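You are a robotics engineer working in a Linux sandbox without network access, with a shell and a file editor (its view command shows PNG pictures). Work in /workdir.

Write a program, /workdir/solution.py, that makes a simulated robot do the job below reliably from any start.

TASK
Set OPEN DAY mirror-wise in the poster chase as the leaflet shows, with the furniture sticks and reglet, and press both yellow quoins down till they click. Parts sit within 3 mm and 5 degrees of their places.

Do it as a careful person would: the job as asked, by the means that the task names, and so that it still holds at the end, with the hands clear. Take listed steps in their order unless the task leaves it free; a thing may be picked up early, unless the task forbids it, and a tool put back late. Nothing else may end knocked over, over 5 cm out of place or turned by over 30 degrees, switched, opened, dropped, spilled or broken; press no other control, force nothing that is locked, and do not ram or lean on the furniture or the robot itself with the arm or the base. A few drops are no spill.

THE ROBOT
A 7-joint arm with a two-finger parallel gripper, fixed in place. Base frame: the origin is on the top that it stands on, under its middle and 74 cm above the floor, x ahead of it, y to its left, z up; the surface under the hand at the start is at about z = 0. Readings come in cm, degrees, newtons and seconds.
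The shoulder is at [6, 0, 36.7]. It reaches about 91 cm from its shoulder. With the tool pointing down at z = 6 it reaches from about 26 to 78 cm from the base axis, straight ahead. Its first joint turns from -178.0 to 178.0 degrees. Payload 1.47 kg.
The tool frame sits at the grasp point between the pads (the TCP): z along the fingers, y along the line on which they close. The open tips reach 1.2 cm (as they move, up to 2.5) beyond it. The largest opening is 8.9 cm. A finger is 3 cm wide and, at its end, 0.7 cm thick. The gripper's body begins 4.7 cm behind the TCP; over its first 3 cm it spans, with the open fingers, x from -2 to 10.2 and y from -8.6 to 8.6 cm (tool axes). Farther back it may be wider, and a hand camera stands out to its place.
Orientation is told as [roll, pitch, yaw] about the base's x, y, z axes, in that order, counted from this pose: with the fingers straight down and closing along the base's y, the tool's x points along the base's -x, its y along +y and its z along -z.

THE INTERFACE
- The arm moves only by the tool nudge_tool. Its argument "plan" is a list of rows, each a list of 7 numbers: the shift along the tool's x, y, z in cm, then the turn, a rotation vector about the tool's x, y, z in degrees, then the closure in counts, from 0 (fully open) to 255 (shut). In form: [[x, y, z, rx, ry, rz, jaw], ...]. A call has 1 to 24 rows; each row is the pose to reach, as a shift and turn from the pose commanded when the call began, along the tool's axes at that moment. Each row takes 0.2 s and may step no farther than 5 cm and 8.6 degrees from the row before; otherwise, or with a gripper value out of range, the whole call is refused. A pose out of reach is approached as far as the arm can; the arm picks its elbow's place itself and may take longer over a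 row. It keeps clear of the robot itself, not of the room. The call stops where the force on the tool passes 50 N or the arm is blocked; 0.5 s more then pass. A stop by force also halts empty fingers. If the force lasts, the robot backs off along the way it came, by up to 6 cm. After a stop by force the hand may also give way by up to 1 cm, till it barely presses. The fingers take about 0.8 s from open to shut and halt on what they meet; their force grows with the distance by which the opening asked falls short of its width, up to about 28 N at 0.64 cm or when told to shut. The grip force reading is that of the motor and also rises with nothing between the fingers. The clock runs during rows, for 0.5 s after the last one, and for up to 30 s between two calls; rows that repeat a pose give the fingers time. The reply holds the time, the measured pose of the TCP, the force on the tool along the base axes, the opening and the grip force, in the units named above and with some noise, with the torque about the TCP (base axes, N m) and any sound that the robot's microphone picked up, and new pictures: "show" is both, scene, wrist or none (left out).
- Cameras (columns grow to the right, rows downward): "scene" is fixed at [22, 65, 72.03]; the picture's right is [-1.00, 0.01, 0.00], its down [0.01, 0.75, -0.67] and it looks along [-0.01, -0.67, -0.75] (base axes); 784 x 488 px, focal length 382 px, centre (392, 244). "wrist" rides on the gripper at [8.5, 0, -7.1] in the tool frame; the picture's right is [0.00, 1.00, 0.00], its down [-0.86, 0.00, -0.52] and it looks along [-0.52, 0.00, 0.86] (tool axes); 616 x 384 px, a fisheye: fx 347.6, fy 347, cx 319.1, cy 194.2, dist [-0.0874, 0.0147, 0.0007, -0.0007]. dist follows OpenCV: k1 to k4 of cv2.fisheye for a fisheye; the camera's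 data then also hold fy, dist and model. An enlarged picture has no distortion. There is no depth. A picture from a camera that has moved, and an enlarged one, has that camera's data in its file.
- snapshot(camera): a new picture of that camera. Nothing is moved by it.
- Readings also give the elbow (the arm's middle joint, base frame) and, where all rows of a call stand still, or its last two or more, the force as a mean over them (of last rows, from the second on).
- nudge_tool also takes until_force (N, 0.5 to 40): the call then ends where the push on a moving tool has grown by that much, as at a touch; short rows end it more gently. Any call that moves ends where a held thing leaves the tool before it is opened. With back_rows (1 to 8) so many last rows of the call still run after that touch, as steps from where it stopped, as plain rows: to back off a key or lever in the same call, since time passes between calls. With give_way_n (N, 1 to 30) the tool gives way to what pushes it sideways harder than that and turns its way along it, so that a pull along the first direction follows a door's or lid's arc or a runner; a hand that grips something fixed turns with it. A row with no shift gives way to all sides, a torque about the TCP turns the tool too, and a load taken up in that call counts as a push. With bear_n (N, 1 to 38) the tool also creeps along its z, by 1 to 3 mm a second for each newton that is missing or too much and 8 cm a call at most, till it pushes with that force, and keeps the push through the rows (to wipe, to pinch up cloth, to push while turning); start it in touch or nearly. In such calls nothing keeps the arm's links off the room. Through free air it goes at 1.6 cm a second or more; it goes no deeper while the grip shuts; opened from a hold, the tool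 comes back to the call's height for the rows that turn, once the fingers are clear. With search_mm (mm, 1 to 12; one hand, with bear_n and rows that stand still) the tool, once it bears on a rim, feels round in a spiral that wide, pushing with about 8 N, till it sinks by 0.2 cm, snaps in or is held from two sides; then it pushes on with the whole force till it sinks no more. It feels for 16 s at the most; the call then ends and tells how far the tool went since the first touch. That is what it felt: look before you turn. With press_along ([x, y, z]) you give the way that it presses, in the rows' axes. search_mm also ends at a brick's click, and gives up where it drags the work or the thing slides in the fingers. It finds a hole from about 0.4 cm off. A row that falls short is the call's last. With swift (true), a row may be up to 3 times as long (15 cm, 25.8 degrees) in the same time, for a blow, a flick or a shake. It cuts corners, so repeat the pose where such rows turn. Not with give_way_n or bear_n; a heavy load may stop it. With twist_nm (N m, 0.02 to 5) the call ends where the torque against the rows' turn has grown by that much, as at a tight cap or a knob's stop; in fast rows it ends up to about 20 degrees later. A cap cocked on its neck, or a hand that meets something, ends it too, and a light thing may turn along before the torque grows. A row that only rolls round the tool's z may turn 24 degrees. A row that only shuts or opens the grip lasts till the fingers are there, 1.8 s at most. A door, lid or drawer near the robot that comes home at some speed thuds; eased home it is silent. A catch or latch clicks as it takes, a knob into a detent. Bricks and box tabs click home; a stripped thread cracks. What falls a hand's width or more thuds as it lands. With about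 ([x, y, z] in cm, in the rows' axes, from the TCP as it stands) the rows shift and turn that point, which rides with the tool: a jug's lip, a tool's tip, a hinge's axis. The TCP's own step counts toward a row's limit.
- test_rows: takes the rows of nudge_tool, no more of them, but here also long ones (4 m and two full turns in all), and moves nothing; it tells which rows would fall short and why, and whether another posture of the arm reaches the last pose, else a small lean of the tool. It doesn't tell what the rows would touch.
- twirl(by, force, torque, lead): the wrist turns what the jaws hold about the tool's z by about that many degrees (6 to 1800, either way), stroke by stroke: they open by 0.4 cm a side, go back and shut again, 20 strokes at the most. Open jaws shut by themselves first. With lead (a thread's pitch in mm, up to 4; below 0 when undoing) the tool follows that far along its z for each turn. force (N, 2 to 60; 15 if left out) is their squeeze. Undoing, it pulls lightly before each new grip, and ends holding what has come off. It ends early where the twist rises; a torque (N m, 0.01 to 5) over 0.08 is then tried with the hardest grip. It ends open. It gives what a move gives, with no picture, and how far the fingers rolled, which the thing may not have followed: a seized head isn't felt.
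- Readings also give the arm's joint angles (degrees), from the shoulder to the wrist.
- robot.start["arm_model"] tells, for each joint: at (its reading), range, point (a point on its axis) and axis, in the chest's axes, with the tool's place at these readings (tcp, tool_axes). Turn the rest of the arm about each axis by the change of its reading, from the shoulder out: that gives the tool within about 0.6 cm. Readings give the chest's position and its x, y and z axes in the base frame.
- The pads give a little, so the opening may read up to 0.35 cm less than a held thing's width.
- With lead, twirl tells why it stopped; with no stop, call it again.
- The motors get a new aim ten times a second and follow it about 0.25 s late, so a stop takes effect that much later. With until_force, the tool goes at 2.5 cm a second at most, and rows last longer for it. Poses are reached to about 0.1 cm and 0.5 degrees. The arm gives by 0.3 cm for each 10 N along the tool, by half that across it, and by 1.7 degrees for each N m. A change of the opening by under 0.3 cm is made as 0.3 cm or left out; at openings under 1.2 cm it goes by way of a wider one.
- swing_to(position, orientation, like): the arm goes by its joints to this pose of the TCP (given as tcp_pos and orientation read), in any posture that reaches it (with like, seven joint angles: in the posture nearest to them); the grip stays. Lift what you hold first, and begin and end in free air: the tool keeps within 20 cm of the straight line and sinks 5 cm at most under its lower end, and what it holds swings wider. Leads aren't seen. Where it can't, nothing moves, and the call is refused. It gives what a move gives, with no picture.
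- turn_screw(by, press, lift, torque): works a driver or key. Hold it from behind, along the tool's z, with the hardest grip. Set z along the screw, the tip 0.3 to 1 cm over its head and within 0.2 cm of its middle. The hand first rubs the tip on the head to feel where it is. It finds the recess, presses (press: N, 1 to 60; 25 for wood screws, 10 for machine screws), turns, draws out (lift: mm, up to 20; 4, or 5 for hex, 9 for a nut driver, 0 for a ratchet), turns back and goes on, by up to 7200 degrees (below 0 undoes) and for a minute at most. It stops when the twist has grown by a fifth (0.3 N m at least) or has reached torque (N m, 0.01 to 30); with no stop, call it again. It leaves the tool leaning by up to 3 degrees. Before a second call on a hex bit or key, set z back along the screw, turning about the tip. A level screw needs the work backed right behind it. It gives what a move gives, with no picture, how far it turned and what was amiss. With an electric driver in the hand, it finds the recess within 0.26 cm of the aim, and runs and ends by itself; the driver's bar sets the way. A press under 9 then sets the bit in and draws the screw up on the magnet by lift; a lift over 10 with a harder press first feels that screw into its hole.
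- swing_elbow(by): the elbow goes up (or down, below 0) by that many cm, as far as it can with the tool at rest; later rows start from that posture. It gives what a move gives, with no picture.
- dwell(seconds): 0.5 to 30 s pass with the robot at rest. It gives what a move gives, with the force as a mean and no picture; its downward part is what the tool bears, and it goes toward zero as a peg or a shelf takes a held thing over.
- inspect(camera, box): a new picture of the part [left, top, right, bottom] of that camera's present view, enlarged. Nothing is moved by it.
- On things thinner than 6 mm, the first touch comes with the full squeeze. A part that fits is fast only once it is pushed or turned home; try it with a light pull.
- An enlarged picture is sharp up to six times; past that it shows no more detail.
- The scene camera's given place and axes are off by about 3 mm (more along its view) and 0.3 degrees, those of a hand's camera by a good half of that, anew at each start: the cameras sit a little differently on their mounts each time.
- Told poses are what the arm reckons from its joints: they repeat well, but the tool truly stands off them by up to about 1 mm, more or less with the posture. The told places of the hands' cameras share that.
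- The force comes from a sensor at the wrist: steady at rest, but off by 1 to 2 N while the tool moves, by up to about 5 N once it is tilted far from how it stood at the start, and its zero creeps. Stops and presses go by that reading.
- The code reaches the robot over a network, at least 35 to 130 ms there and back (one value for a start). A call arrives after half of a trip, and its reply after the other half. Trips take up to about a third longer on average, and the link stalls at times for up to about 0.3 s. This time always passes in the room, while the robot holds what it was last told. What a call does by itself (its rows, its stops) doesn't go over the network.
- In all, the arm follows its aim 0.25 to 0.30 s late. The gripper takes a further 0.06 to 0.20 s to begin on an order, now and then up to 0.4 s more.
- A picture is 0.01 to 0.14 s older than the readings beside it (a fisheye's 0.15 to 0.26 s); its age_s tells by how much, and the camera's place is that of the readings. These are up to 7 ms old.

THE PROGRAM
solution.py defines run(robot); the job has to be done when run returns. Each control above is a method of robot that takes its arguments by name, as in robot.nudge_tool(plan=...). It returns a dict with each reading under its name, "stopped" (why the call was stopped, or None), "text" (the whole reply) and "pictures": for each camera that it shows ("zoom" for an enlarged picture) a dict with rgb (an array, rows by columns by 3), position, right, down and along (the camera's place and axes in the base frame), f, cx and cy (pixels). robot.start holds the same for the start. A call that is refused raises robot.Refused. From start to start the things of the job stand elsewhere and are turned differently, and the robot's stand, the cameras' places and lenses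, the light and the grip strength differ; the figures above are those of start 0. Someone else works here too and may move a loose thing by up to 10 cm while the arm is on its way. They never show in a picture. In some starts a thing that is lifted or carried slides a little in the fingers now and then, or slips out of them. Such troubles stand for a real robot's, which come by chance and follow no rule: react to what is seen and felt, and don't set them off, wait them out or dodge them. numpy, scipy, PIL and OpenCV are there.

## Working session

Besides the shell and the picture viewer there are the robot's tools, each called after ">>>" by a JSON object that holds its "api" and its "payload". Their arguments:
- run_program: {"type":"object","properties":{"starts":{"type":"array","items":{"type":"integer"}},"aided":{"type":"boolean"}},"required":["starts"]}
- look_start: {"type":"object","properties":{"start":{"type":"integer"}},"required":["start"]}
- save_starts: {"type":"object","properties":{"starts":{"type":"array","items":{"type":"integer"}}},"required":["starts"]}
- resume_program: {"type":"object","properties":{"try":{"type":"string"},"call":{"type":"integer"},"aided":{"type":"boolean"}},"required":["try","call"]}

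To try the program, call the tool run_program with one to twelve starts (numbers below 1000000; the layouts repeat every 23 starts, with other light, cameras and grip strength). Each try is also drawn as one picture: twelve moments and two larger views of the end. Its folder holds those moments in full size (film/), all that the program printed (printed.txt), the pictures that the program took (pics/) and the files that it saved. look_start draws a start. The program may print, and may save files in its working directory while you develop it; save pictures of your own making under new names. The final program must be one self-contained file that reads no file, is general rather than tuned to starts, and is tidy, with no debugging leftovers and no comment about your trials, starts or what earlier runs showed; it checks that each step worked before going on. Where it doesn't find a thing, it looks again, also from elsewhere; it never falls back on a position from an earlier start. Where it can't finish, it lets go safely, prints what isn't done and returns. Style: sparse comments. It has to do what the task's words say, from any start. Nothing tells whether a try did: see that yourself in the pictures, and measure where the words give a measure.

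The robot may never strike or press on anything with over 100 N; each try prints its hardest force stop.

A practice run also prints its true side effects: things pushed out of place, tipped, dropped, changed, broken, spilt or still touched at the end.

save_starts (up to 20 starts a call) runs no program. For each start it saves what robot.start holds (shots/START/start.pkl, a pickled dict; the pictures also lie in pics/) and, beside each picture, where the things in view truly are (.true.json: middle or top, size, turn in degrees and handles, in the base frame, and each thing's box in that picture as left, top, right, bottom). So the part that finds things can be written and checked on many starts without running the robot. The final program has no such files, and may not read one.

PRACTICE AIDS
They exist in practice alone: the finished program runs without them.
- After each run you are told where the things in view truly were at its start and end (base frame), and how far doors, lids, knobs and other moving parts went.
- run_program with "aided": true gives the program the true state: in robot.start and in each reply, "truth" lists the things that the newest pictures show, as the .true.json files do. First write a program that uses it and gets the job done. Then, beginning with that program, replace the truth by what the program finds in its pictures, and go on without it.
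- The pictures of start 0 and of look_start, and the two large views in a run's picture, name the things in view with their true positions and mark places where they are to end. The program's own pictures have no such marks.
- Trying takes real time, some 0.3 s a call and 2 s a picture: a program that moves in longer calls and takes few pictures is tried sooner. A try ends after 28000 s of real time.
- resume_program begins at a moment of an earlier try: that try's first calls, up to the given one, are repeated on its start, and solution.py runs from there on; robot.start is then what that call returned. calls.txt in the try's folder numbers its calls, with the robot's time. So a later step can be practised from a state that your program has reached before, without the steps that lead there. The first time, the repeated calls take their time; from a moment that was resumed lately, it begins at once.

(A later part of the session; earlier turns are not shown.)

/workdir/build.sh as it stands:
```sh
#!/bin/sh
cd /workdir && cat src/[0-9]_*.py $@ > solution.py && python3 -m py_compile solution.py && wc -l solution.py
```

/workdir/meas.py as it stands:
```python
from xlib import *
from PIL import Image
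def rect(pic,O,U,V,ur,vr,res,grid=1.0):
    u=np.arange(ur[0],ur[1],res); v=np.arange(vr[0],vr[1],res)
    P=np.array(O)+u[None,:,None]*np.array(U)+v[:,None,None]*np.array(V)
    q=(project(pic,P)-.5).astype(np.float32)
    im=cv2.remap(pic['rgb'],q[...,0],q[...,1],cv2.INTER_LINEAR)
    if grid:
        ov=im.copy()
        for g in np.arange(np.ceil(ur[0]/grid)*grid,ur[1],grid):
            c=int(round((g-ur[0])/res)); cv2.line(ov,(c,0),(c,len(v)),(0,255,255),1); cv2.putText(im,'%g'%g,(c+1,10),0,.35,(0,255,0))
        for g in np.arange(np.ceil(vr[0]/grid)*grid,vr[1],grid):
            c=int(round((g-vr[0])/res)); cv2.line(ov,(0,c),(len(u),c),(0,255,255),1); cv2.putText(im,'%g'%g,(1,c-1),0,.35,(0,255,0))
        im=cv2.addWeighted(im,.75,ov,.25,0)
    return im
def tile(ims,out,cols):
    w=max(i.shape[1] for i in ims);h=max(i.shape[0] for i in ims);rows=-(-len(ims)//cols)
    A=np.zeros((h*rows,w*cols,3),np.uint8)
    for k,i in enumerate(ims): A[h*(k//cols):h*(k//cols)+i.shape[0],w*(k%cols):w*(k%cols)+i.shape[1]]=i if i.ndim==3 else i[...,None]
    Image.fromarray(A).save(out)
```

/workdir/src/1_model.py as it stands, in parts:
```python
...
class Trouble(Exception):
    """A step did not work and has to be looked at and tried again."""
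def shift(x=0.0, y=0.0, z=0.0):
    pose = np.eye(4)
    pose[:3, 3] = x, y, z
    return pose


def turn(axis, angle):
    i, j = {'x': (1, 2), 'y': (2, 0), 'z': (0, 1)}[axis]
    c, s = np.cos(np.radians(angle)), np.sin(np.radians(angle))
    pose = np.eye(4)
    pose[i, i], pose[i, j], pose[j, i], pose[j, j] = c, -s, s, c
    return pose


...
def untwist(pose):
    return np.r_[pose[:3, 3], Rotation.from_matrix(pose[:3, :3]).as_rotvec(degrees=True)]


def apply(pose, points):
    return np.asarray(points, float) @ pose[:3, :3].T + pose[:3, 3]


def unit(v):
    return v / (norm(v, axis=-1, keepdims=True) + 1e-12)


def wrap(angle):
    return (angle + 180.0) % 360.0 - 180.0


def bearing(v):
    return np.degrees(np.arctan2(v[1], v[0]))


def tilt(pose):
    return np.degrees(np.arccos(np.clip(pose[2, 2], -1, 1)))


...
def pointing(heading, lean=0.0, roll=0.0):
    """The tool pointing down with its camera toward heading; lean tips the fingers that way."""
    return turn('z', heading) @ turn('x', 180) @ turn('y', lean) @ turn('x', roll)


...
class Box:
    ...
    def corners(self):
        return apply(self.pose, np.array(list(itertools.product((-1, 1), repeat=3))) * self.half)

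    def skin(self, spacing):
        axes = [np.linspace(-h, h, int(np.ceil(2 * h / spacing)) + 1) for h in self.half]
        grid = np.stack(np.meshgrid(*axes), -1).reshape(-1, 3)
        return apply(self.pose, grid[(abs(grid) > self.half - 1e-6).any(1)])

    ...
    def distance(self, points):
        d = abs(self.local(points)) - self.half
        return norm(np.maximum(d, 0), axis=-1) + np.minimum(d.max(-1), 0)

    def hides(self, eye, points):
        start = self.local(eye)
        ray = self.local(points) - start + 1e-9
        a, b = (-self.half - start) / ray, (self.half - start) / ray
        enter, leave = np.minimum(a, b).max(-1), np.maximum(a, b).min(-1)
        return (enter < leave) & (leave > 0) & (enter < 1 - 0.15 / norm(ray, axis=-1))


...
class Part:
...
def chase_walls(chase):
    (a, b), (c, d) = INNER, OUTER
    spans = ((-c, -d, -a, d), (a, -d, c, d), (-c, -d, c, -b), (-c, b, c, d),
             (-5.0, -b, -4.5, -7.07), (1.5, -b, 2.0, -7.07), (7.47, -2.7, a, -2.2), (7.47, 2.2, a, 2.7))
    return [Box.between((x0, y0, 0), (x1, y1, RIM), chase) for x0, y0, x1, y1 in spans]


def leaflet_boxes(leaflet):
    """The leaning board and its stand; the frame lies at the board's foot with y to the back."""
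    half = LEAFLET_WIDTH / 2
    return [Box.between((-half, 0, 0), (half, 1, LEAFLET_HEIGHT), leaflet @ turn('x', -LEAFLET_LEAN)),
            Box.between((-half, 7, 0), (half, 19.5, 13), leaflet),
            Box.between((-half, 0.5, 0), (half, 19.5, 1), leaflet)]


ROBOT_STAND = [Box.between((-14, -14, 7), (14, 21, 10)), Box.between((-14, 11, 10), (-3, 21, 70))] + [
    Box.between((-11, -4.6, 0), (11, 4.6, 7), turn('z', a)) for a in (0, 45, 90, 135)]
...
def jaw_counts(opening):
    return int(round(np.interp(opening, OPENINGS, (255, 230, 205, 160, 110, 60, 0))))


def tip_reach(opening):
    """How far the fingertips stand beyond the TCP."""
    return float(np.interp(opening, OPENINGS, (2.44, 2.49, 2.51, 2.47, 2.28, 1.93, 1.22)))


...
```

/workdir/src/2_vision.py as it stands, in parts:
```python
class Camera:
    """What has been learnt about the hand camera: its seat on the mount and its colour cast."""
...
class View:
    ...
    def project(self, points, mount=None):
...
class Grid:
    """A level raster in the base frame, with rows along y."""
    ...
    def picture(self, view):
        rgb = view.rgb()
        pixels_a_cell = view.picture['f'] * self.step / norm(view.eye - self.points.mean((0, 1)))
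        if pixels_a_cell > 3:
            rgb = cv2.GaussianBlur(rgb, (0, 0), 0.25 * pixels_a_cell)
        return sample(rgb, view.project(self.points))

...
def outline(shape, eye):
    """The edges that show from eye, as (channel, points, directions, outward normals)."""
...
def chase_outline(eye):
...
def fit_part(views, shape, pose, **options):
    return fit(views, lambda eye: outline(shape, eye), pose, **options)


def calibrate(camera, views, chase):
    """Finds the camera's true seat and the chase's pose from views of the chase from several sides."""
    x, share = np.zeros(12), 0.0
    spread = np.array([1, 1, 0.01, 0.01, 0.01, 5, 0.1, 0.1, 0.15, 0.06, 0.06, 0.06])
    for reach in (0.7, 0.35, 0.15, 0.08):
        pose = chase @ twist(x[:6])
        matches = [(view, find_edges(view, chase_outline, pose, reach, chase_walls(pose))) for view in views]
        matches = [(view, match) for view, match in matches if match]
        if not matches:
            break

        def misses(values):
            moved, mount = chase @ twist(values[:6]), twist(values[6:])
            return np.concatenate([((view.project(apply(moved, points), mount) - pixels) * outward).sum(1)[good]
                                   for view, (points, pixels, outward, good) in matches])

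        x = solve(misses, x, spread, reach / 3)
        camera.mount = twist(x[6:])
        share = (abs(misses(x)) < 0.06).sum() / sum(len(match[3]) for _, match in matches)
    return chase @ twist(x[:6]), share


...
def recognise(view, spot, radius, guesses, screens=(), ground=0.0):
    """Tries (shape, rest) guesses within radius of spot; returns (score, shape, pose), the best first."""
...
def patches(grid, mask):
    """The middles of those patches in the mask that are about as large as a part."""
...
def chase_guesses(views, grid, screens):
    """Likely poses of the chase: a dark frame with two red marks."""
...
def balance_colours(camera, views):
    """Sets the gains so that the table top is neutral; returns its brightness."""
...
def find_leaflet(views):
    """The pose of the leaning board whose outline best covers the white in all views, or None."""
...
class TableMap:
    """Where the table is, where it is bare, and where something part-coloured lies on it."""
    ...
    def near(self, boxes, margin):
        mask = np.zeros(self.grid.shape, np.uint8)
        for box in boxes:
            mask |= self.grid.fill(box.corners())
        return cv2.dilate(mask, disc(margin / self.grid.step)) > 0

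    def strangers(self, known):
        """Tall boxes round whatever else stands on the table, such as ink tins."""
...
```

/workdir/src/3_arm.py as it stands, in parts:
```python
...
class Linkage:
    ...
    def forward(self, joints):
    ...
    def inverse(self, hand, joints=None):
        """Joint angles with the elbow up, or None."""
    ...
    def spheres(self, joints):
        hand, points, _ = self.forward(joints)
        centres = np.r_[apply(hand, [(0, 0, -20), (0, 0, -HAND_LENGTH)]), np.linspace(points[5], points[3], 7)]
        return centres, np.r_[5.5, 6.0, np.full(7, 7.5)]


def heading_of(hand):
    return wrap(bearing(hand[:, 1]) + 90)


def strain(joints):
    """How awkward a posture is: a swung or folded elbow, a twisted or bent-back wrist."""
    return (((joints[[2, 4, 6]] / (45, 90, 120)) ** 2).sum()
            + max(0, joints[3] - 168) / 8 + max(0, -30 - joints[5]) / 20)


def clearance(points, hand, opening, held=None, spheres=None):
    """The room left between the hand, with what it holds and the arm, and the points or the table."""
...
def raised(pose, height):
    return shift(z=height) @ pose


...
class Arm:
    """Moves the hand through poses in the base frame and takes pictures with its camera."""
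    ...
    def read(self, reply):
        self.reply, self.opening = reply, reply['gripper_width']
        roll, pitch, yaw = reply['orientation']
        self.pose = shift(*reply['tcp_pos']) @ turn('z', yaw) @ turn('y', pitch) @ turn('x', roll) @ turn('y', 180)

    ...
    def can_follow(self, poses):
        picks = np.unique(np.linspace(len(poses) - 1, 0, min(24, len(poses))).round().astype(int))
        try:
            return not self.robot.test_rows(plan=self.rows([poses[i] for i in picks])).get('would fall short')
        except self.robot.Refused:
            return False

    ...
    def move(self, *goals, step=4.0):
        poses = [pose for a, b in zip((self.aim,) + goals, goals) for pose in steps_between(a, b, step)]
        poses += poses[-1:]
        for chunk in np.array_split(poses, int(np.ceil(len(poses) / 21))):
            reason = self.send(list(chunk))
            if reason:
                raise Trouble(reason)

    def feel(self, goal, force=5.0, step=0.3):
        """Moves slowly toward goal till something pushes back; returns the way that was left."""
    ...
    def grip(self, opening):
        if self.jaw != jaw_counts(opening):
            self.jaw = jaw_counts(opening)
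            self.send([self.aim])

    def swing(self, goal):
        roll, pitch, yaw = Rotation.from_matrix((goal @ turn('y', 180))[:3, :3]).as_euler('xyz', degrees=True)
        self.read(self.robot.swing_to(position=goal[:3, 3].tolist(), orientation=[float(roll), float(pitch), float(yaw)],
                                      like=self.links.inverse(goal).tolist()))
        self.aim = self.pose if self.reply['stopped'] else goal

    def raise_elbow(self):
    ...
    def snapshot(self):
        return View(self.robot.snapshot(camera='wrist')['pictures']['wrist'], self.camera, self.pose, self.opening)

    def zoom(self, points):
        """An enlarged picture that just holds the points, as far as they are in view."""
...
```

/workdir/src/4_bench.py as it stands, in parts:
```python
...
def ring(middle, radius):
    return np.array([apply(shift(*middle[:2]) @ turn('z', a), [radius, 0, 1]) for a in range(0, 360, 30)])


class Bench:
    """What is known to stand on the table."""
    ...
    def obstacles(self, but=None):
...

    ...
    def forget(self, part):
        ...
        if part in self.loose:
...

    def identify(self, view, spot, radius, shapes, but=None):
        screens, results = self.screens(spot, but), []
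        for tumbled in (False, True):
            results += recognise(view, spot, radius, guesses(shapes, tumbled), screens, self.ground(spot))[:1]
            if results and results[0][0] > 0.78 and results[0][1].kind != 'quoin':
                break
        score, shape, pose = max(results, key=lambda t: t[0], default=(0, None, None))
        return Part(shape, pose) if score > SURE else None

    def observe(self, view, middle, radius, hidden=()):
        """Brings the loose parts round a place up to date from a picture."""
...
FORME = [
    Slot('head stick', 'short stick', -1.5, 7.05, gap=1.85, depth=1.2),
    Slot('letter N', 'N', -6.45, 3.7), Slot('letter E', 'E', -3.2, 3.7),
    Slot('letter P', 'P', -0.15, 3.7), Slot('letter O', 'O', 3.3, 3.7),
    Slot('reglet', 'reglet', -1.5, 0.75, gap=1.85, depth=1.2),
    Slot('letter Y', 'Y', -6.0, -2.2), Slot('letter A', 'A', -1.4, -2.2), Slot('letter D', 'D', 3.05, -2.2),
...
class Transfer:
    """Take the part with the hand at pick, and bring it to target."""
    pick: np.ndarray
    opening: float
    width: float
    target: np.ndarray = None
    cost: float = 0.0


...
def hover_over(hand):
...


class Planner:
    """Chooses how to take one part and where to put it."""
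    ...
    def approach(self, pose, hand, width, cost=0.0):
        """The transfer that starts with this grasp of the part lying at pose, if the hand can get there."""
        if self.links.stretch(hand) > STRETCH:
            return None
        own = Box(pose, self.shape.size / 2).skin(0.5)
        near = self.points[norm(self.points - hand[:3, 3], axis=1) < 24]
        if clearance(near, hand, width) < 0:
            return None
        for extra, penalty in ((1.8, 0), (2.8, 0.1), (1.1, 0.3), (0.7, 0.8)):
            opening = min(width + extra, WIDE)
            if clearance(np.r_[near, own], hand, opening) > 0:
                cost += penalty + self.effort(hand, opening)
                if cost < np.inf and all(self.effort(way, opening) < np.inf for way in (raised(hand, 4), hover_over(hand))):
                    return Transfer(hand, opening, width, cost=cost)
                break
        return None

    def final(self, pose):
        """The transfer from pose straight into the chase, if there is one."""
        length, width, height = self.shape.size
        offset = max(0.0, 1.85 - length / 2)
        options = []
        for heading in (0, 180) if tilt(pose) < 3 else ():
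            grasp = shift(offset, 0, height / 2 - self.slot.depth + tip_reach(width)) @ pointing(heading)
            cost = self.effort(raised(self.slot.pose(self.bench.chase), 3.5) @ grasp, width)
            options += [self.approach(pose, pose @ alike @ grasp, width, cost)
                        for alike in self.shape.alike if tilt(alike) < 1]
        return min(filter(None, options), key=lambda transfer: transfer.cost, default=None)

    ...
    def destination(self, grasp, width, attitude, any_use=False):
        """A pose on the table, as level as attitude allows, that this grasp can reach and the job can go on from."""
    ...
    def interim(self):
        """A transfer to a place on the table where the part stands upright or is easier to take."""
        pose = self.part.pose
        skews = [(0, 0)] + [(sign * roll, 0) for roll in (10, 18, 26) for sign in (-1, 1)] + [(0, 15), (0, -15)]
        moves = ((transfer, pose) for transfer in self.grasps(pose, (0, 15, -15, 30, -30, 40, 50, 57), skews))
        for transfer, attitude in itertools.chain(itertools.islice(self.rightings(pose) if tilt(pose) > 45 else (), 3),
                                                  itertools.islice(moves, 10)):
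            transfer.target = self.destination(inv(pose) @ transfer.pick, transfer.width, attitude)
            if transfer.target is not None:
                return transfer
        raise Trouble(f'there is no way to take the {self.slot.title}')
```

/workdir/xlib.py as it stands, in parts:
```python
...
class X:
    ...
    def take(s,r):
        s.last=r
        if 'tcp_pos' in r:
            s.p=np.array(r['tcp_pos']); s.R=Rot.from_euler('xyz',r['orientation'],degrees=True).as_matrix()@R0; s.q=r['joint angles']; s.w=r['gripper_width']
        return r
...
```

```bash
cd /workdir
cat > src/5_job.py <<'E'
CARRY = 3.9


class Compositor:
    def __init__(self, robot):
        self.arm = Arm(robot)
        self.bench = self.held = self.grasp = None
        self.done = []

    def held_box(self):
        return Box(inv(self.grasp), self.held.shape.size / 2) if self.held else None

    def route(self, goal):
        """Poses that lead to goal as the joints would go, as low as is clear of everything."""
        arm, links = self.arm, self.arm.links
        first, last = links.inverse(arm.aim), links.inverse(goal)
        if last is None:
            return None
        first = np.array(arm.reply['joint angles']) if first is None else first
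        points, held = self.bench.obstacles(), self.held_box()
        count = int(max(abs(last - first).max() / 7, norm((goal - arm.aim)[:3, 3]) / 3)) + 2
        poses = [links.forward(joints)[0] for joints in np.linspace(first, last, count)]
        heights = np.linspace(arm.aim[2, 3], goal[2, 3], count)
        ends = [clearance(points, pose, arm.opening, held, links.spheres(joints))
                for pose, joints in ((arm.aim, first), (goal, last))]
        needed = np.interp(np.arange(count), (0, 3, max(3, count - 4), max(3, count - 1)),
                           (min(ends[0], 1) - 0.3, 0.7, 0.7, min(ends[1], 1) - 0.3))
        ramp = np.minimum(1, 5 * np.minimum(np.linspace(0, 1, count), np.linspace(1, 0, count)))
        for lift in (0, 2, 5, 10, 18, 28):
            way = [raised(pose, z - pose[2, 3]) for pose, z in zip(poses, heights + lift * ramp)]
            joints = first
            for pose, room in zip(way[1:-1], needed[1:] if count > 7 else itertools.repeat(needed.min())):
                joints = links.inverse(pose, joints)
                if joints is None or clearance(points, pose, arm.opening, held, links.spheres(joints)) < room:
                    break
            else:
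                if arm.can_follow(way[1:-1] + [goal]):
                    return way[1:-1] + [goal]
        return None

    def travel(self, goal):
        way = self.route(goal)
        if way is None:
            raise Trouble('no clear way for the arm')
        self.arm.move(*way, step=4.8)
        self.arm.raise_elbow()

    def vantages(self, target, distance, turns=range(-135, 136, 45)):
        """Hand poses from which the camera sees target, the handiest first."""
        arm, links = self.arm, self.arm.links
        points, options = self.bench.obstacles(), []
        eye = apply(inv(arm.lens.hand), arm.lens.eye)
        sight = apply(turn('y', -22), [0, 0, distance])
        for away, lean in itertools.product(turns, (10, -15, 30, 45)):
            hand = shift(*target[:2], 1) @ pointing(links.azimuth(target) + away, lean) @ shift(*-(eye + sight))
            joints = links.inverse(hand)
            if joints is not None and clearance(points, hand, WIDE, self.held_box(), links.spheres(joints)) > 1.5:
                hidden = np.any([box.hides(apply(hand, eye), ring(target, 6)) for box in self.bench.fixtures], 0)
                change = abs(wrap(heading_of(hand) - heading_of(arm.aim)))
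                options.append((6 * hidden.mean() + strain(joints) + change / 200 + abs(lean - 15) / 40, hand))
        return [hand for _, hand in sorted(options, key=lambda option: option[0])]

    def look_at(self, target, radius, distance=32.0, **options):
        for hand in self.vantages(target, distance, **options)[:4]:
            try:
                self.travel(hand)
            except Trouble:
                continue
            self.arm.grip(WIDE)
            return self.arm.zoom(ring(target, radius))
        raise Trouble('a place on the table cannot be seen')

    def panorama(self, height):
        """Wide pictures of the whole table, taken from above everything on it."""
        arm = self.arm

        def station(azimuth, radius, lean):
            return shift(*arm.links.shoulder[:2]) @ turn('z', azimuth) @ shift(radius, 0, height) @ pointing(0, lean)

        azimuth = arm.links.azimuth(arm.aim[:, 3])
        if self.bench:
            self.travel(station(azimuth, 38, 8))
        else:
            arm.move(raised(arm.aim, height + 2 - arm.aim[2, 3]))
            arm.swing(station(azimuth, 38, 8))
        arm.grip(WIDE)
        side, views = -1 if azimuth < 0 else 1, []
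        for goal, radius, lean in [(a, 36, 8) for a in (70, 35, 0, -35, -70)] + [(a, 44, 45) for a in (-54, -18, 18, 54)]:
            arc = np.linspace(azimuth, side * goal, 2 + int(abs(side * goal - azimuth) / 20))[1:]
            arm.move(*[station(a, radius, lean) for a in arc])
            views.append(arm.snapshot())
            azimuth = side * goal
        return views

    def survey(self, height=40.0):
        views = self.panorama(height)
        brightness = balance_colours(self.arm.camera, views)
        leaflet = find_leaflet(views)
        fixtures = ROBOT_STAND + ([] if leaflet is None else leaflet_boxes(leaflet))
        table = TableMap(views, brightness, fixtures)
        fits = [fit(views, chase_outline, pose, reaches=(1.2, 0.6, 0.3), screens=fixtures + chase_walls(pose))
                for pose in chase_guesses(views, Grid((0, -75), (90, 75), RIM, 0.3), fixtures)]
        if not fits:
            raise Trouble('the chase is not in sight')
        chase = max(fits, key=lambda result: result[1])[0]
        known = fixtures + [Box(chase, np.array([*OUTER, RIM]))]
        spots = patches(table.grid, table.warm & ~table.near(known[2:], 0.5))
        known += [Box(shift(*point), np.zeros(3)) for point in table.grid.points[table.warm][::12]]
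        earlier, self.bench = self.bench, Bench(table, fixtures + table.strangers(known), chase)
        if earlier and earlier.placed:
            self.bench.chase, self.bench.placed = earlier.chase, earlier.placed
        else:
            self.measure_chase()
        self.explore(spots)

    def measure_chase(self):
        arm, bench = self.arm, self.bench
        middle = bench.chase[:3, 3]
        views = [self.look_at(middle, 14.5, distance, turns=turns) for distance, turns in
                 ((46, (0, 30, -30)), (33, (90, 70, 50)), (33, (-90, -70, -50)), (27, (0, 20, -20)))]
        bench.chase, share = calibrate(arm.camera, views, bench.chase)
        if share < 0.35:
            raise Trouble('the chase is not where it seemed to be')
        touch = shift(*bench.chase[:2, 3], FLOOR + tip_reach(0)) @ pointing(heading_of(arm.aim))
        arm.grip(0)
        self.travel(raised(touch, 4))
        arm.feel(raised(touch, 0.8))
        if not arm.feel(raised(touch, -0.6), 3.0, 0.08) or abs(arm.aim[2, 3] - touch[2, 3]) > 0.5:
            arm.move(raised(touch, 5))
            raise Trouble("the chase's floor was not felt where it should be")
        level = arm.pose[2, 3] - touch[2, 3]
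        arm.move(raised(touch, 5))
        bench.chase, _ = calibrate(arm.camera, views, raised(bench.chase, level - bench.chase[2, 3]))

    def explore(self, spots):
        """Looks closely at each spot that no known part explains."""
        bench, eye = self.bench, self.arm.aim[:3, 3]
        while True:
            spots = [spot for spot in spots if all(part.box().distance(spot) > 0.3 for part in bench.parts())
                     and all(box.distance(spot) > 1 for box in bench.fixtures)]
            if not spots:
                return
            spots.sort(key=lambda spot: norm(spot - eye))
            eye = spots.pop(0)
            try:
                bench.observe(self.look_at(eye, 15, 36), eye, 16)
            except Trouble as trouble:
                print(f'{trouble}; going on')

    def find(self, shape):
        """The loose parts of this shape, looked for ever more widely if none is known."""
        def where_it_was():
            if shape in self.bench.last_seen:
                place = self.bench.last_seen[shape]
                self.bench.observe(self.look_at(place, 18, 42), place, 20)

        searches = iter((where_it_was, lambda: self.explore(self.bench.unknown), self.survey,
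                         lambda: self.explore(self.bench.unknown)))
        while not (parts := [part for part in self.bench.loose if part.shape is shape]):
            search = next(searches, None)
            if search is None:
                raise Trouble(f'no loose {shape.name} is to be seen')
            search()
        return parts

    def sight(self, part):
        """Measures a loose part from where the hand is, and notes what lies round it."""
        bench, place = self.bench, part.pose[:3, 3]
        view = self.arm.zoom(ring(place, part.shape.radius + 2.5))
        kin = [shape for shape in SHAPES.values() if (shape.kind, shape.colour) == (part.shape.kind, part.shape.colour)]
        seen = bench.identify(view, place, 1.5, kin, part)
        if not seen or seen.shape is not part.shape:
            bench.forget(part)
            bench.loose += [seen] if seen else []
            raise Trouble(f'the {part.shape.name} is not where it was')
        part.pose = min((seen.pose @ alike for alike in part.shape.alike), key=lambda pose: norm(pose - part.pose))

    def pick(self, part, plan):
        """Takes the part as plan(), which is asked again after a close look, says."""
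        arm, transfer = self.arm, plan()
        for _ in range(3):
            self.travel(hover_over(transfer.pick))
            arm.grip(max(transfer.opening, 5.5))
            self.sight(part)
            earlier, transfer = transfer, plan()
            if norm(untwist(inv(earlier.pick) @ transfer.pick) / (2, 2, 2, 10, 10, 10)) < 1:
                break
        else:
            self.travel(hover_over(transfer.pick))
        arm.jaw = jaw_counts(transfer.opening)
        arm.move(raised(transfer.pick, 3.5))
        if arm.feel(transfer.pick, 6.0, 0.4) > 0.25:
            arm.move(raised(transfer.pick, 3.5), hover_over(transfer.pick))
            raise Trouble(f'the fingers met something at the {part.shape.name}')
        arm.grip(0)
        if not -0.55 < arm.opening - transfer.width < 0.8:
            arm.grip(transfer.opening)
            arm.move(raised(transfer.pick, 3.5), hover_over(transfer.pick))
            raise Trouble(f'the fingers missed the {part.shape.name}')
        self.bench.forget(part)
        self.held, self.grasp = part, inv(part.pose) @ transfer.pick
        arm.move(raised(transfer.pick, max(1.5, CARRY - part.box().corners()[:, 2].min())), step=1.5)
        return transfer

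    def release(self, opening):
        part = self.held
        part.pose, self.held = self.arm.aim @ inv(self.grasp), None
        self.bench.loose.append(part)
        self.arm.grip(opening)

    def put_down(self, target, width):
        arm, bench, hand = self.arm, self.bench, target @ self.grasp
        self.travel(raised(hand, CARRY))
        arm.feel(raised(hand, 0.6), 6.0, 0.4)
        if arm.feel(raised(hand, 0.03), 4.0, 0.15) > 0.7:
            arm.move(raised(hand, CARRY))
            bench.unknown.append(target[:3, 3])
            raise Trouble('the place on the table is taken')
        self.release(width + 1.1)
        arm.move(raised(hand, 4), step=1.5)

    def check_chase(self, view, hidden=()):
        """Brings the chase's pose up to date; False if it is not there."""
        bench = self.bench
        screens = bench.screens(bench.chase[:3, 3]) + list(hidden)
        pose, share = fit([view], chase_outline, bench.chase, (0.1, 0.1, 0.001, 0.001, 0.001, 0.3), screens=screens)
        if share > 0.3:
            for part in bench.placed:
                part.pose = pose @ inv(bench.chase) @ part.pose
            bench.chase = pose
        return share > 0.3

    def check_grasp(self):
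        """Measures how the held part sits between the fingers."""
        arm, shape = self.arm, self.held.shape
        pose = arm.pose @ inv(self.grasp)
        view = arm.zoom(Box(pose, shape.size / 2 + 0.8).skin(1.0))
        starts = [arm.pose @ shift(x, 0, z) @ inv(self.grasp) for x, z in ((0, 0), (0.6, 0), (-0.6, 0), (0, 0.5))]
        fits = [fit_part([view], shape, start, spread=(0.5, 0.03, 0.15, 0.3, 4, 0.5), axes=arm.pose) for start in starts]
        pose, share = max(fits, key=lambda result: result[1])
        if share < 0.3:
            raise Trouble(f'the {shape.name} does not sit in the fingers as it should')
        self.grasp = inv(pose) @ arm.pose

    def insert(self, slot):
        """Lowers the held part into the chase a little short of its place, against its left neighbour."""
        arm, bench, shape = self.arm, self.bench, slot.shape
        self.grasp = min((alike @ self.grasp for alike in shape.alike if tilt(alike) < 1), key=lambda grasp: 0)
        snug = slot.narrow and shape.size[0] > 15
        aside = 0.0 if shape.kind == 'quoin' else 0.4
        height = 1.38 if slot.narrow else 0.25 if shape.kind == 'quoin' else 0.1

        def hand(x, y, z, pitch=-3.0 * snug):
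            return slot.pose(bench.chase) @ shift(x, y, z) @ turn('y', pitch) @ self.grasp

        self.travel(hand(aside, -slot.gap, CARRY - FLOOR))
        held = Box(arm.pose @ inv(self.grasp), shape.size / 2 + 0.3)
        if not self.check_chase(arm.zoom(ring(bench.chase[:3, 3], 15)), [held]):
            raise Trouble('the chase is not where it was')
        self.check_grasp()
        arm.move(hand(aside, -slot.gap, 3.0))
        left = arm.feel(hand(aside, -slot.gap, height), 5.0, 0.25)
        if left > (1.0 if shape.kind == 'quoin' else 0.15 if slot.narrow else 0.5):
            arm.move(hand(aside, -slot.gap, CARRY - FLOOR))
            raise Trouble(f'the {slot.title} met something on its way down')
        if shape.kind != 'quoin':
            height += left + 0.08 * (left > 0)
            x = -0.08 + arm.feel(hand(-0.08, -slot.gap, height), 3.5, 0.08)
            if snug:
                arm.feel(hand(x + 0.07, -slot.gap, height, 0.0), 4.0, 0.1)
            if slot.narrow:
                arm.feel(hand(x + 0.07, -0.08, height, 0.0), 3.5, 0.1)
        self.release(shape.size[1] + 0.45)
        arm.move(raised(arm.aim, 4), step=1.5)

    def inspect(self, part, slot):
        """Measures a part in the chase from above; returns its offset from its place, in the slot's axes."""
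        bench, arm = self.bench, self.arm
        view = arm.zoom(ring(part.pose[:3, 3], part.shape.radius + 1.0))
        results = recognise(view, part.pose[:3, 3], 1.0, [(part.shape, np.eye(4))],
                            bench.screens(part.pose[:3, 3], part), bench.chase[2, 3] + FLOOR)
        if not results or results[0][0] < 0.5:
            bench.forget(part)
            raise Trouble(f'the {slot.title} is not where it was put')
        part.pose = results[0][2]
        return self.offset(part, slot)

    def offset(self, part, slot):
        offsets = [untwist(inv(slot.pose(self.bench.chase)) @ part.pose @ alike) for alike in part.shape.alike]
        return min(offsets, key=lambda six: norm(six[3:]))

    def handiest(self, pose):
        """Of the two hand poses that put the fingers in the same place, the easier one."""
        def cost(hand):
            joints = self.arm.links.inverse(hand)
            if joints is None:
                return np.inf
            return strain(joints) + abs(joints[6] - self.arm.reply['joint angles'][6]) / 60

        return min((pose, pose @ turn('z', 180)), key=cost)

    def push(self, part, slot, sideways):
        """Pushes a part home with the fingers, along the slot's y or sideways to the left."""
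        arm, shape = self.arm, part.shape
        x, y, _, _, _, yaw = self.offset(part, slot)
        length, width, height = shape.size
        slant = abs(np.sin(np.radians(yaw)))
        if sideways:
            beside = 0.0 if shape.kind == 'letter' else -0.45 if slot.narrow else -0.9
            opening, heading, tips = 0.0, 90, 1.55 if shape.kind == 'letter' else 0.95
            end = np.array([length / 2 + FINGER - 0.1, beside])
            start = end + (max(x, 0) + 0.45 + 1.5 * slant, 0)
        elif slot.narrow:
            # One finger goes between the stick and the wall, the other outside the chase.
            opening, heading, tips = 4.2, 0, 1.0
            wall = width / 2 + (1.4 if slot.yaw else 1.5)
            end = np.array([0, -width / 2 - opening / 2 - FINGER + 0.12])
            start = np.array([0, (y - width / 2 - wall) / 2 - opening / 2 - FINGER / 2])
        elif shape.kind == 'letter':
            opening, heading, tips = 0.0, 0, 1.7
            end = np.array([max(0.0, 1.75 - length / 2), -width / 2 - FINGER + 0.1])
            start = end + (0, y - 0.4 - 1.5 * slant)
        else:
            opening, heading, tips = 6.0, 90, 0.22
            end = np.array([0, -width / 2 - FINGER_HALF_WIDTH + 0.12])
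            start = end + (0, y - 0.5 - 4 * slant)
        frame = slot.pose(self.bench.chase) @ shift(z=tips - height / 2 + tip_reach(opening))
        begin = self.handiest(frame @ shift(*start) @ pointing(heading))
        finish = frame @ shift(*end - start) @ inv(frame) @ begin
        arm.jaw = jaw_counts(opening)
        self.travel(raised(begin, 3.6 - tips))
        blocked = arm.feel(begin, 5.0, 0.3) > 0.3
        if not blocked:
            arm.feel(finish, 6.0, 0.15)
            arm.move(shift(*0.2 * unit((begin - finish)[:3, 3])) @ arm.aim)
            part.pose = slot.pose(self.bench.chase) @ (shift(0, y) if sideways else shift(x, 0))
        arm.move(raised(arm.aim, 4))
        if blocked:
            raise Trouble(f'the fingers cannot get behind the {slot.title}')

    def stand_back(self, part):
        place = part.pose[:3, 3]
        self.arm.jaw = jaw_counts(WIDE)
        self.travel(shift(*place[:2], 9 + part.shape.radius) @ pointing(heading_of(self.arm.aim)) @ shift(part.shape.radius - 7))

    def push_home(self, part, slot):
        for _ in range(4):
            self.stand_back(part)
            x, y, _, _, _, yaw = self.inspect(part, slot)
            if y < -0.1 or abs(yaw) > 2:
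                self.push(part, slot, False)
            elif x > 0.14 and not slot.yaw:
                self.push(part, slot, True)
            else:
                return
        if max(abs(x), abs(y)) > 0.25 or abs(yaw) > 4:
            raise Trouble(f'the {slot.title} does not go home')

    def press(self, part, slot):
        """Presses a quoin down, harder each time, till it clicks."""
        arm = self.arm
        seat = self.handiest(slot.pose(self.bench.chase) @ shift(z=part.shape.top + tip_reach(0)) @ pointing(0))
        arm.grip(0)
        self.travel(raised(seat, 2.6))
        arm.feel(seat, 4.0, 0.25)
        for force in (14, 26, 40):
            arm.feel(raised(seat, -1.6), force, 0.1)
            if 'click' in arm.reply['text']:
                break
        clicked = 'click' in arm.reply['text']
        arm.move(raised(seat, 4))
        if not clicked:
            raise Trouble(f'the {slot.title} has not clicked')

    def near_home(self, part, slot):
        x, y, _, roll, pitch, yaw = self.offset(part, slot)
        return -0.4 < x < 1.0 and -slot.gap - 0.6 < y < 0.4 and abs(yaw) < 12 and max(abs(roll), abs(pitch)) < 10

    def advance(self, slot):
        """Does the next thing that the slot needs; True once its part is home."""
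        parts = self.find(slot.shape)
        part = next((part for part in parts if self.near_home(part, slot)), None)
        if part:
            (self.press if part.shape.kind == 'quoin' else self.push_home)(part, slot)
            part.pose = slot.pose(self.bench.chase)
            self.bench.loose.remove(part)
            self.bench.placed.append(part)
            return True

        def plan():
            planner = Planner(self.arm, self.bench, part, slot)
            return planner.final(part.pose) or planner.interim()

        part = min(parts, key=lambda part: abs(norm(part.pose[:2, 3]) - 50))
        transfer = self.pick(part, plan)
        if transfer.target is None:
            self.grasp = transfer.grasp
            self.insert(slot)
        else:
            self.put_down(transfer.target, transfer.width)
        return False

    def free_hand(self, slot):
        """Sets down whatever is still in the fingers."""
        arm, part = self.arm, self.held
        if part is None:
            return
        part.pose = arm.pose @ inv(self.grasp)
        if arm.opening < 0.25:
            self.held = None
            self.bench.forget(part)
            arm.move(raised(arm.aim, 3))
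            return
        target = Planner(arm, self.bench, part, slot).destination(self.grasp, arm.opening + 0.2, part.pose, True)
        if target is None:
            raise Trouble('there is no free place on the table')
        self.put_down(target, arm.opening + 0.2)

    def work(self):
        self.survey()
        for slot in FORME:
            for _ in range(12):
                try:
                    self.free_hand(slot)
                    if self.advance(slot):
                        self.done.append(slot)
                        break
                except Trouble as trouble:
                    print(f'{slot.title}: {trouble}; trying again')
            else:
                return


def run(robot):
    Compositor(robot).work()
E
python3 - <<'E'
s=open('/workdir/src/5_job.py').read()
s=s.replace("        self.grasp = min((alike @ self.grasp for alike in shape.alike if tilt(alike) < 1), key=lambda grasp: 0)\n","")
open('/workdir/src/5_job.py','w').write(s)
s=open('/workdir/src/4_bench.py').read()
s=s.replace('''    """Take the part with the hand at pick, and bring it to target."""
    pick: np.ndarray
''','''    """Take the part with the hand at pick, which is grasp in the part's frame; bring it to target or the chase."""
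    pick: np.ndarray
    grasp: np.ndarray
''').replace("Transfer(hand, opening, width, cost=cost)","Transfer(hand, inv(pose) @ hand, opening, width, cost=cost)").replace("self.approach(pose, pose @ alike @ grasp, width, cost)","self.approach(pose @ alike, pose @ alike @ grasp, width, cost)").replace("self.destination(inv(pose) @ transfer.pick, ","self.destination(transfer.grasp, ")
open('/workdir/src/4_bench.py','w').write(s)
E
cat > dev.py <<'E'


# ---------------- dev hooks
import pickle, time, traceback, functools
np.set_printoptions(suppress=True, precision=2, linewidth=200)
_LOG = open('log.txt', 'w'); _T0 = time.time(); _S = {'clock': 0, 'n': 0, 'depth': 0, 'views': [], 'troubles': 0}
_MAXT = 8
def log(*a): print('%6.0f/%4.0f #%d' % (_S['clock'], time.time() - _T0, _S['n']), '  ' * _S['depth'], *a, file=_LOG, flush=True)
def _d(x):
    if isinstance(x, np.ndarray) and x.shape == (4, 4):
        if x[2, 2] < -0.2:
            hd = heading_of(x); r = inv(pointing(hd))[:3, :3] @ x[:3, :3]
            return f'H({x[0,3]:.2f},{x[1,3]:.2f},{x[2,3]:.2f} h{hd:.1f} l{np.degrees(np.arctan2(r[0,2],r[0,0])):.1f} r{np.degrees(np.arcsin(x[2,1])):.1f})'
        return f'P({x[0,3]:.2f},{x[1,3]:.2f},{x[2,3]:.2f} y{bearing(x[:,0]):.1f} t{tilt(x):.1f})'
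    if isinstance(x, Part): return x.shape.name + _d(x.pose)
    if isinstance(x, Shape): return x.name
    if isinstance(x, Slot): return x.title
    if isinstance(x, Transfer): return f'T[{_d(x.pick)} o{x.opening:.1f} -> {_d(x.target)} c{x.cost:.1f}]'
    if isinstance(x, View): return 'view%s' % getattr(x, 'no', '')
    if isinstance(x, (float, np.floating)): return '%.2f' % x
    if isinstance(x, (list, tuple)): return '[' + ' '.join(map(_d, x[:3])) + (' ..%d' % len(x) if len(x) > 3 else '') + ']'
    if isinstance(x, Box) or callable(x): return '.'
    return str(x)[:90]
def _wrap(cls, name, pre=True, args=slice(None)):
    f = getattr(cls, name) if cls else globals()[name]
    @functools.wraps(f)
    def g(*a, **k):
        head = name + ' ' + ' '.join(map(_d, (a[1:] if cls else a)[args]))
        if pre: log(head)
        _S['depth'] += 1
        try: r = f(*a, **k)
        except Trouble as e:
            if not hasattr(e, 'seen'):
                e.seen = 1; log('!! TROUBLE', e)
            if name == 'advance':
                _S['troubles'] += 1; _dump(a[0], 'bench%d.pkl' % _S['troubles'])
                if _S['troubles'] > _MAXT: raise SystemError('too many troubles')
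            raise
        finally: _S['depth'] -= 1
        if r is not None or not pre: log(name if pre else head, '=>', _d(r))
        return r
    if cls: setattr(cls, name, g)
    else: globals()[name] = g
def _dump(c, fn):
    b = c.bench
    if b: pickle.dump(dict(chase=b.chase, fixtures=[(x.pose, x.half) for x in b.fixtures], loose=[(p.shape.name, p.pose) for p in b.loose], placed=[(p.shape.name, p.pose) for p in b.placed], unknown=b.unknown, inland=b.table.inland, aim=c.arm.aim, joints=c.arm.reply['joint angles'], opening=c.arm.opening), open(fn, 'wb'))
for _n in [n for n in vars(Compositor) if not n.startswith('_') and n not in ('held_box', 'route', 'vantages', 'offset', 'handiest', 'near_home', 'work', 'travel', 'find')]: _wrap(Compositor, _n)
_wrap(Bench, 'observe'); _wrap(None, 'recognise', False, slice(0, 2)); _wrap(None, 'calibrate', False, slice(0, 0))
_fit = fit
def fit(views, edges_from, pose, *a, **k):
    r = _fit(views, edges_from, pose, *a, **k)
    if edges_from is chase_outline or 'axes' in k: log('fit', untwist(inv(pose) @ r[0]), '%.2f' % r[1])
    return r
_vi = View.__init__
def _vinit(s, picture, camera, hand, opening):
    _vi(s, picture, camera, hand, opening); s.no = len(_S['views'])
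    d = dict(picture); d['rgb'] = cv2.imencode('.jpg', d['rgb'], [1, 97, cv2.IMWRITE_JPEG_SAMPLING_FACTOR, cv2.IMWRITE_JPEG_SAMPLING_FACTOR_444])[1]
    _S['views'].append(dict(d, hand=hand, opening=opening, mount=camera.mount, gains=camera.gains))
View.__init__ = _vinit
class _Spy:
    def __init__(s, r): s.r = r; s.start = r.start; s.Refused = r.Refused
    def __getattr__(s, n):
        def f(**k):
            _S['n'] += 1
            try: r = getattr(s.r, n)(**k)
            except s.Refused as e: log('REFUSED', n, e); raise
            _S['clock'] = r.get('clock', _S['clock'])
            if n == 'test_rows':
                if r.get('would fall short'): log('test_rows', r['text'][:300].replace('\n', ' '))
            elif 'tcp_pos' in r:
                a, b, c = r['orientation']
                extra = {q: v for q, v in r.items() if q not in s.start}
                log('.', n[:5], len(k.get('plan', ())), {q: v for q, v in k.items() if q != 'plan'} or '', _d(shift(*r['tcp_pos']) @ turn('z', c) @ turn('y', b) @ turn('x', a) @ turn('y', 180)), 'w', r['gripper_width'], 'F', r['wrist_force'], [int(j) for j in r['joint angles']], (r['stopped'] or '')[:150], extra or '')
            return r
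        return f
_run = run; _ci = Compositor.__init__
def _cinit(s, robot): _ci(s, robot); _S['c'] = s
Compositor.__init__ = _cinit
def run(robot):
    try: _run(_Spy(robot))
    except BaseException: print(traceback.format_exc()[-700:])
    pickle.dump(_S['views'], open('views.pkl', 'wb')); _dump(_S['c'], 'bench.pkl')
    print('done %d/13, clock %.0f, real %.0f, calls %d' % (len(_S['c'].done), _S['clock'], time.time() - _T0, _S['n']))
E
./build.sh dev.py
```

```text
1702 solution.py
```

>>> {"api": "run_program", "payload": {"starts": [5]}}

```text
start 5: the program ran to its end; ended at 26 s after 20 calls; force stops 0; side effects: none; picture: runs/010_start5/film.png
truly, at the start (base frame, cm): poster chase middle [49.9, 5.5, 1.0], turned 0.0 degrees; letter o block middle [36.5, 24.2, 1.2], turned 142.0 degrees; letter p block middle [24.0, -2.3, 1.2], turned -94.0 degrees; letter e block middle [60.1, -10.3, 1.2], turned -96.0 degrees; letter n block middle [67.0, -1.4, 1.2], turned -69.0 degrees; letter d block middle [20.7, 21.9, 1.2], turned 149.0 degrees; letter a block middle [32.8, -5.1, 1.2], turned 42.0 degrees; letter y block middle [44.6, 27.0, 1.2], turned 30.0 degrees; short furniture stick middle [83.5, -10.7, 0.8], turned 164.0 degrees; short furniture stick middle [56.1, 21.4, 0.8], turned -156.0 degrees; thin reglet middle [68.9, 24.6, 0.8], turned 59.0 degrees; long furniture stick middle [71.0, 13.0, 0.8], turned 12.0 degrees; long quoin middle [69.5, -8.2, 0.6], turned -148.0 degrees; short quoin middle [83.5, 2.2, 0.6], turned -69.0 degrees; letter b block middle [32.0, 14.1, 1.2], turned 4.0 degrees; letter v block middle [15.6, -3.5, 1.2], turned 2.0 degrees
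truly, at the end (base frame, cm): poster chase middle [49.9, 5.5, 1.0], turned 0.0 degrees; letter o block middle [36.5, 24.2, 1.2], turned 142.0 degrees; letter p block middle [24.0, -2.3, 1.2], turned -94.0 degrees; letter e block middle [60.1, -10.3, 1.2], turned -96.0 degrees; letter n block middle [67.0, -1.4, 1.2], turned -69.0 degrees; letter d block middle [20.7, 21.9, 1.2], turned 149.0 degrees; letter a block middle [32.8, -5.1, 1.2], turned 42.0 degrees; letter y block middle [44.6, 27.0, 1.2], turned 30.0 degrees; short furniture stick middle [83.5, -10.7, 0.8], turned 164.0 degrees; short furniture stick middle [56.1, 21.4, 0.8], turned -156.0 degrees; thin reglet middle [68.9, 24.6, 0.8], turned 59.0 degrees; long furniture stick middle [71.0, 13.0, 0.8], turned 12.0 degrees; long quoin middle [69.5, -8.2, 0.6], turned -148.0 degrees; short quoin middle [83.5, 2.2, 0.6], turned -69.0 degrees
"solution.py", line 1650, in g
    try: r = f(*a, **k)
             ~^^^^^^^^^
  File "solution.py", line 1298, in survey
    self.measure_chase()
    ~~~~~~~~~~~~~~~~~~^^
  File "solution.py", line 1650, in g
    try: r = f(*a, **k)
             ~^^^^^^^^^
  File "solution.py", line 1304, in measure_chase
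    views = [self.look_at(middle, 14.5, distance, turns=turns) for distance, turns in
             ~~~~~~~~~~~~^^^^^^^^^^^^^^^^^^^^^^^^^^^^^^^^^^^^^
  File "solution.py", line 1650, in g
    try: r = f(*a, **k)
             ~^^^^^^^^^
  File "solution.py", line 1256, in look_at
    raise Trouble('a place on the table cannot be seen')
<run_path>.Trouble: a place on the table cannot be seen

done 0/13, clock 26, real 22, calls 20
```

```bash
cd /workdir && wc -l src/*; cut -c1-260 runs/010_start5/log.txt
```

```text
  269 src/1_model.py
  459 src/2_vision.py
  197 src/3_arm.py
  260 src/4_bench.py
  434 src/5_job.py
 1619 total
     0/   0 #0  survey 
     0/   0 #0    panorama 40.00
     2/   1 #1      . nudge 6  H(50.96,-15.74,42.02 h-180.0 l-0.0 r0.0) w 8.88 F [-0.1, 0.0, 0.0] [0, 0, -18, 102, 0, 78, 160]  {"joints allow a turn about the tool's z of": [10.0, -330.0]}
     6/   2 #2      . swing 0 {'position': [41.84599690087545, -12.555089259196576, 40.0], 'orientation': [0.0, 7.999999999999998, 160.70712125431476], 'like': [-19.309059869500178, -25.723167387617032, -0.00991335427509698, 131.69417966664332, -0.006802552524
     8/   4 #3      . nudge 10  H(18.24,-33.81,39.95 h-70.1 l8.2 r0.0) w 8.88 F [-0.3, 0.1, -0.1] [-44, -32, -20, 134, -12, 68, 11]  {"joints allow a turn about the tool's z of": [230.0, -230.0]}
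    10/   5 #5      . nudge 7  H(35.51,-20.59,40.04 h-34.9 l7.8 r0.0) w 8.88 F [-0.2, -0.1, -0.1] [-25, -30, -7, 134, -4, 67, 3]  {"joints allow a turn about the tool's z of": [230.0, -230.0]}
    12/   7 #7      . nudge 7  H(41.98,0.01,39.99 h-0.1 l8.1 r-0.1) w 8.88 F [-0.3, -0.3, 0.0] [-7, -30, 6, 134, 3, 67, -3]  {"joints allow a turn about the tool's z of": [230.0, -230.0]}
    14/   9 #9      . nudge 7  H(35.42,20.65,39.97 h35.2 l8.1 r0.2) w 8.88 F [0.0, 0.0, 0.0] [10, -32, 20, 134, 12, 68, -11]  {"joints allow a turn about the tool's z of": [110.0, -230.0]}
    16/  10 #11      . nudge 7  H(18.23,33.83,40.09 h70.0 l8.1 r0.2) w 8.88 F [0.4, -0.2, -0.5] [28, -36, 32, 133, 21, 71, -19]  {"joints allow a turn about the tool's z of": [70.0, -230.0]}
    19/  12 #13      . nudge 7  H(31.83,35.61,39.96 h54.2 l45.0 r-0.1) w 8.88 F [-0.7, 0.4, -0.1] [32, -35, 25, 153, 40, 17, -29]  {"joints allow a turn about the tool's z of": [120.0, -220.0]}
    21/  14 #15      . nudge 9  H(47.81,13.54,39.97 h17.9 l44.8 r-0.1) w 8.88 F [-0.8, 0.5, -0.3] [1, -34, 19, 154, 30, 15, -22]  {"joints allow a turn about the tool's z of": [90.0, -220.0]}
    24/  15 #17      . nudge 9  H(47.81,-13.62,40.00 h-18.1 l44.8 r-0.1) w 8.88 F [-0.3, 0.6, 0.0] [-28, -34, 12, 155, 20, 13, -14]  {"joints allow a turn about the tool's z of": [230.0, -220.0]}
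    26/  17 #19      . nudge 9  H(31.82,-35.60,39.94 h-54.2 l45.1 r0.0) w 8.88 F [0.1, 0.6, -0.4] [-60, -33, 7, 156, 12, 12, -9]  {"joints allow a turn about the tool's z of": [230.0, -220.0]}
    26/  18 #20    panorama => [view1 view2 view3 ..9]
    26/  22 #20    fit [ 0.13 -0.12 -0.05  0.01  0.    0.11] 0.30
    26/  22 #20    fit [ 0.12 -0.12 -0.05  0.01  0.   -2.94] 0.28
    26/  22 #20    fit [ 0.13 -0.1  -0.05  0.01  0.    3.14] 0.29
    26/  22 #20    measure_chase 
    26/  22 #20      look_at [50.23  5.28 -0.05] 14.50 46
    26/  22 #20        !! TROUBLE a place on the table cannot be seen
```

```bash
cd /workdir && sed -i "s/extra = {q: v for q, v in r.items() if q not in s.start}/extra = {q: v for q, v in r.items() if q not in s.start and not q.startswith('joints allow')}/; s/{q: v for q, v in k.items() if q != 'plan'} or ''/k.get('until_force', '')/" dev.py && cat > off.py <<'E'
# offline helpers: load(run) -> Compositor with saved bench, views
import pickle,time,json,glob,sys
exec(''.join(open(f).read() for f in sorted(glob.glob('/workdir/src/[0-9]_*.py'))))
sys.path.insert(0,'/workdir')
from meas import tile
np.set_printoptions(suppress=True,precision=2,linewidth=170)
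def rundir(r): return sorted(glob.glob(f'/workdir/runs/{r}*'))[0]
def views(r):
    out=[]
    for d in pickle.load(open(rundir(r)+'/views.pkl','rb')):
        d['rgb']=cv2.imdecode(d['rgb'],1); cam=Camera(); cam.mount,cam.gains=d['mount'],d['gains']
        out.append(View(d,cam,d['hand'],d['opening']))
    return out
def load(r,fn='bench.pkl'):
    class R:
        start=pickle.load(open('/workdir/shots/0/start.pkl','rb')); Refused=KeyError
        def test_rows(plan): return {}
    c=Compositor(R); d=pickle.load(open(rundir(r)+'/'+fn,'rb'))
    t=TableMap.__new__(TableMap); t.grid=Grid((-30,-100),(110,100),1.0,0.4); t.inland=d['inland']
    b=c.bench=Bench(t,[Box(*x) for x in d['fixtures']],d['chase'])
    b.loose=[Part(SHAPES[n],p) for n,p in d['loose']]; b.placed=[Part(SHAPES[n],p) for n,p in d['placed']]; b.unknown=d['unknown']
    c.arm.aim=c.arm.pose=d['aim']; c.arm.reply={'joint angles':d['joints']}; c.arm.opening=d['opening']
    return c
def draw(v,sh,pose,im=None,col=(0,255,0)):
    im=v.picture['rgb'].copy() if im is None else im
    for _,pts,_,_ in (outline(sh,apply(inv(pose),v.eye)) if sh else chase_outline(apply(inv(pose),v.eye))):
        for q in v.project(apply(pose,pts)): cv2.circle(im,tuple(((q-.5)*16).astype(int)),16,col,-1,shift=4)
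    return im
if __name__=='__main__':
    V=views(sys.argv[1]); sc=float(sys.argv[2])
    tile([cv2.resize(V[int(i)].picture['rgb'],None,fx=sc,fy=sc,interpolation=cv2.INTER_AREA) for i in sys.argv[3:]],'/workdir/my/a.png',min(len(sys.argv)-3,int(3/sc)))
E
python3 - <<'E'
from off import *
c=load('010'); 
for b in c.bench.fixtures: print(b.pose[:3,3],b.half)
V=c.vantages(c.bench.chase[:3,3],46,(0,30,-30)); print(len(V), c.arm.lens.eye)
P=c.bench.obstacles(); print(len(P))
q=c.arm.links.inverse(c.arm.aim); print(q, clearance(P,c.arm.aim,8.8), clearance(P,c.arm.aim,8.8,None,c.arm.links.spheres(q)))
for h in V[:3]: print(h[:3,3], c.route(h) is None)
E
```

```text
[0.  3.5 8.5] [14.  17.5  1.5]
[-8.5 16.  40. ] [ 5.5  5.  30. ]
[0.  0.  3.5] [11.   4.6  3.5]
[0.  0.  3.5] [11.   4.6  3.5]
[0.  0.  3.5] [11.   4.6  3.5]
[0.  0.  3.5] [11.   4.6  3.5]
[51.6  41.68 13.  ] [21.   0.5 15.3]
[51.79 46.84  6.5 ] [21.    6.25  6.5 ]
[51.67 43.59  0.5 ] [21.   9.5  0.5]
[-1.8 47.2  4.5] [4.95 3.82 4.5 ]
8 [37.48  3.03 34.05]
10454
[-54.03 -33.71  -0.04 156.37  -0.05  12.35  -0.02] 3.0 -5.05434416131822
[52.3   4.42 37.52] True
[52.45  5.58 37.52] True
[52.01  6.65 37.52] True
```

```bash
cd /workdir && sed -i 's/, Box.between((-14, 11, 10), (-3, 21, 70))\]/]/' src/1_model.py && sed -i 's/table.near(known\[2:\], 0.5)/table.near(known[1:], 0.5)/' src/5_job.py && ./build.sh dev.py
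```

```text
1702 solution.py
```

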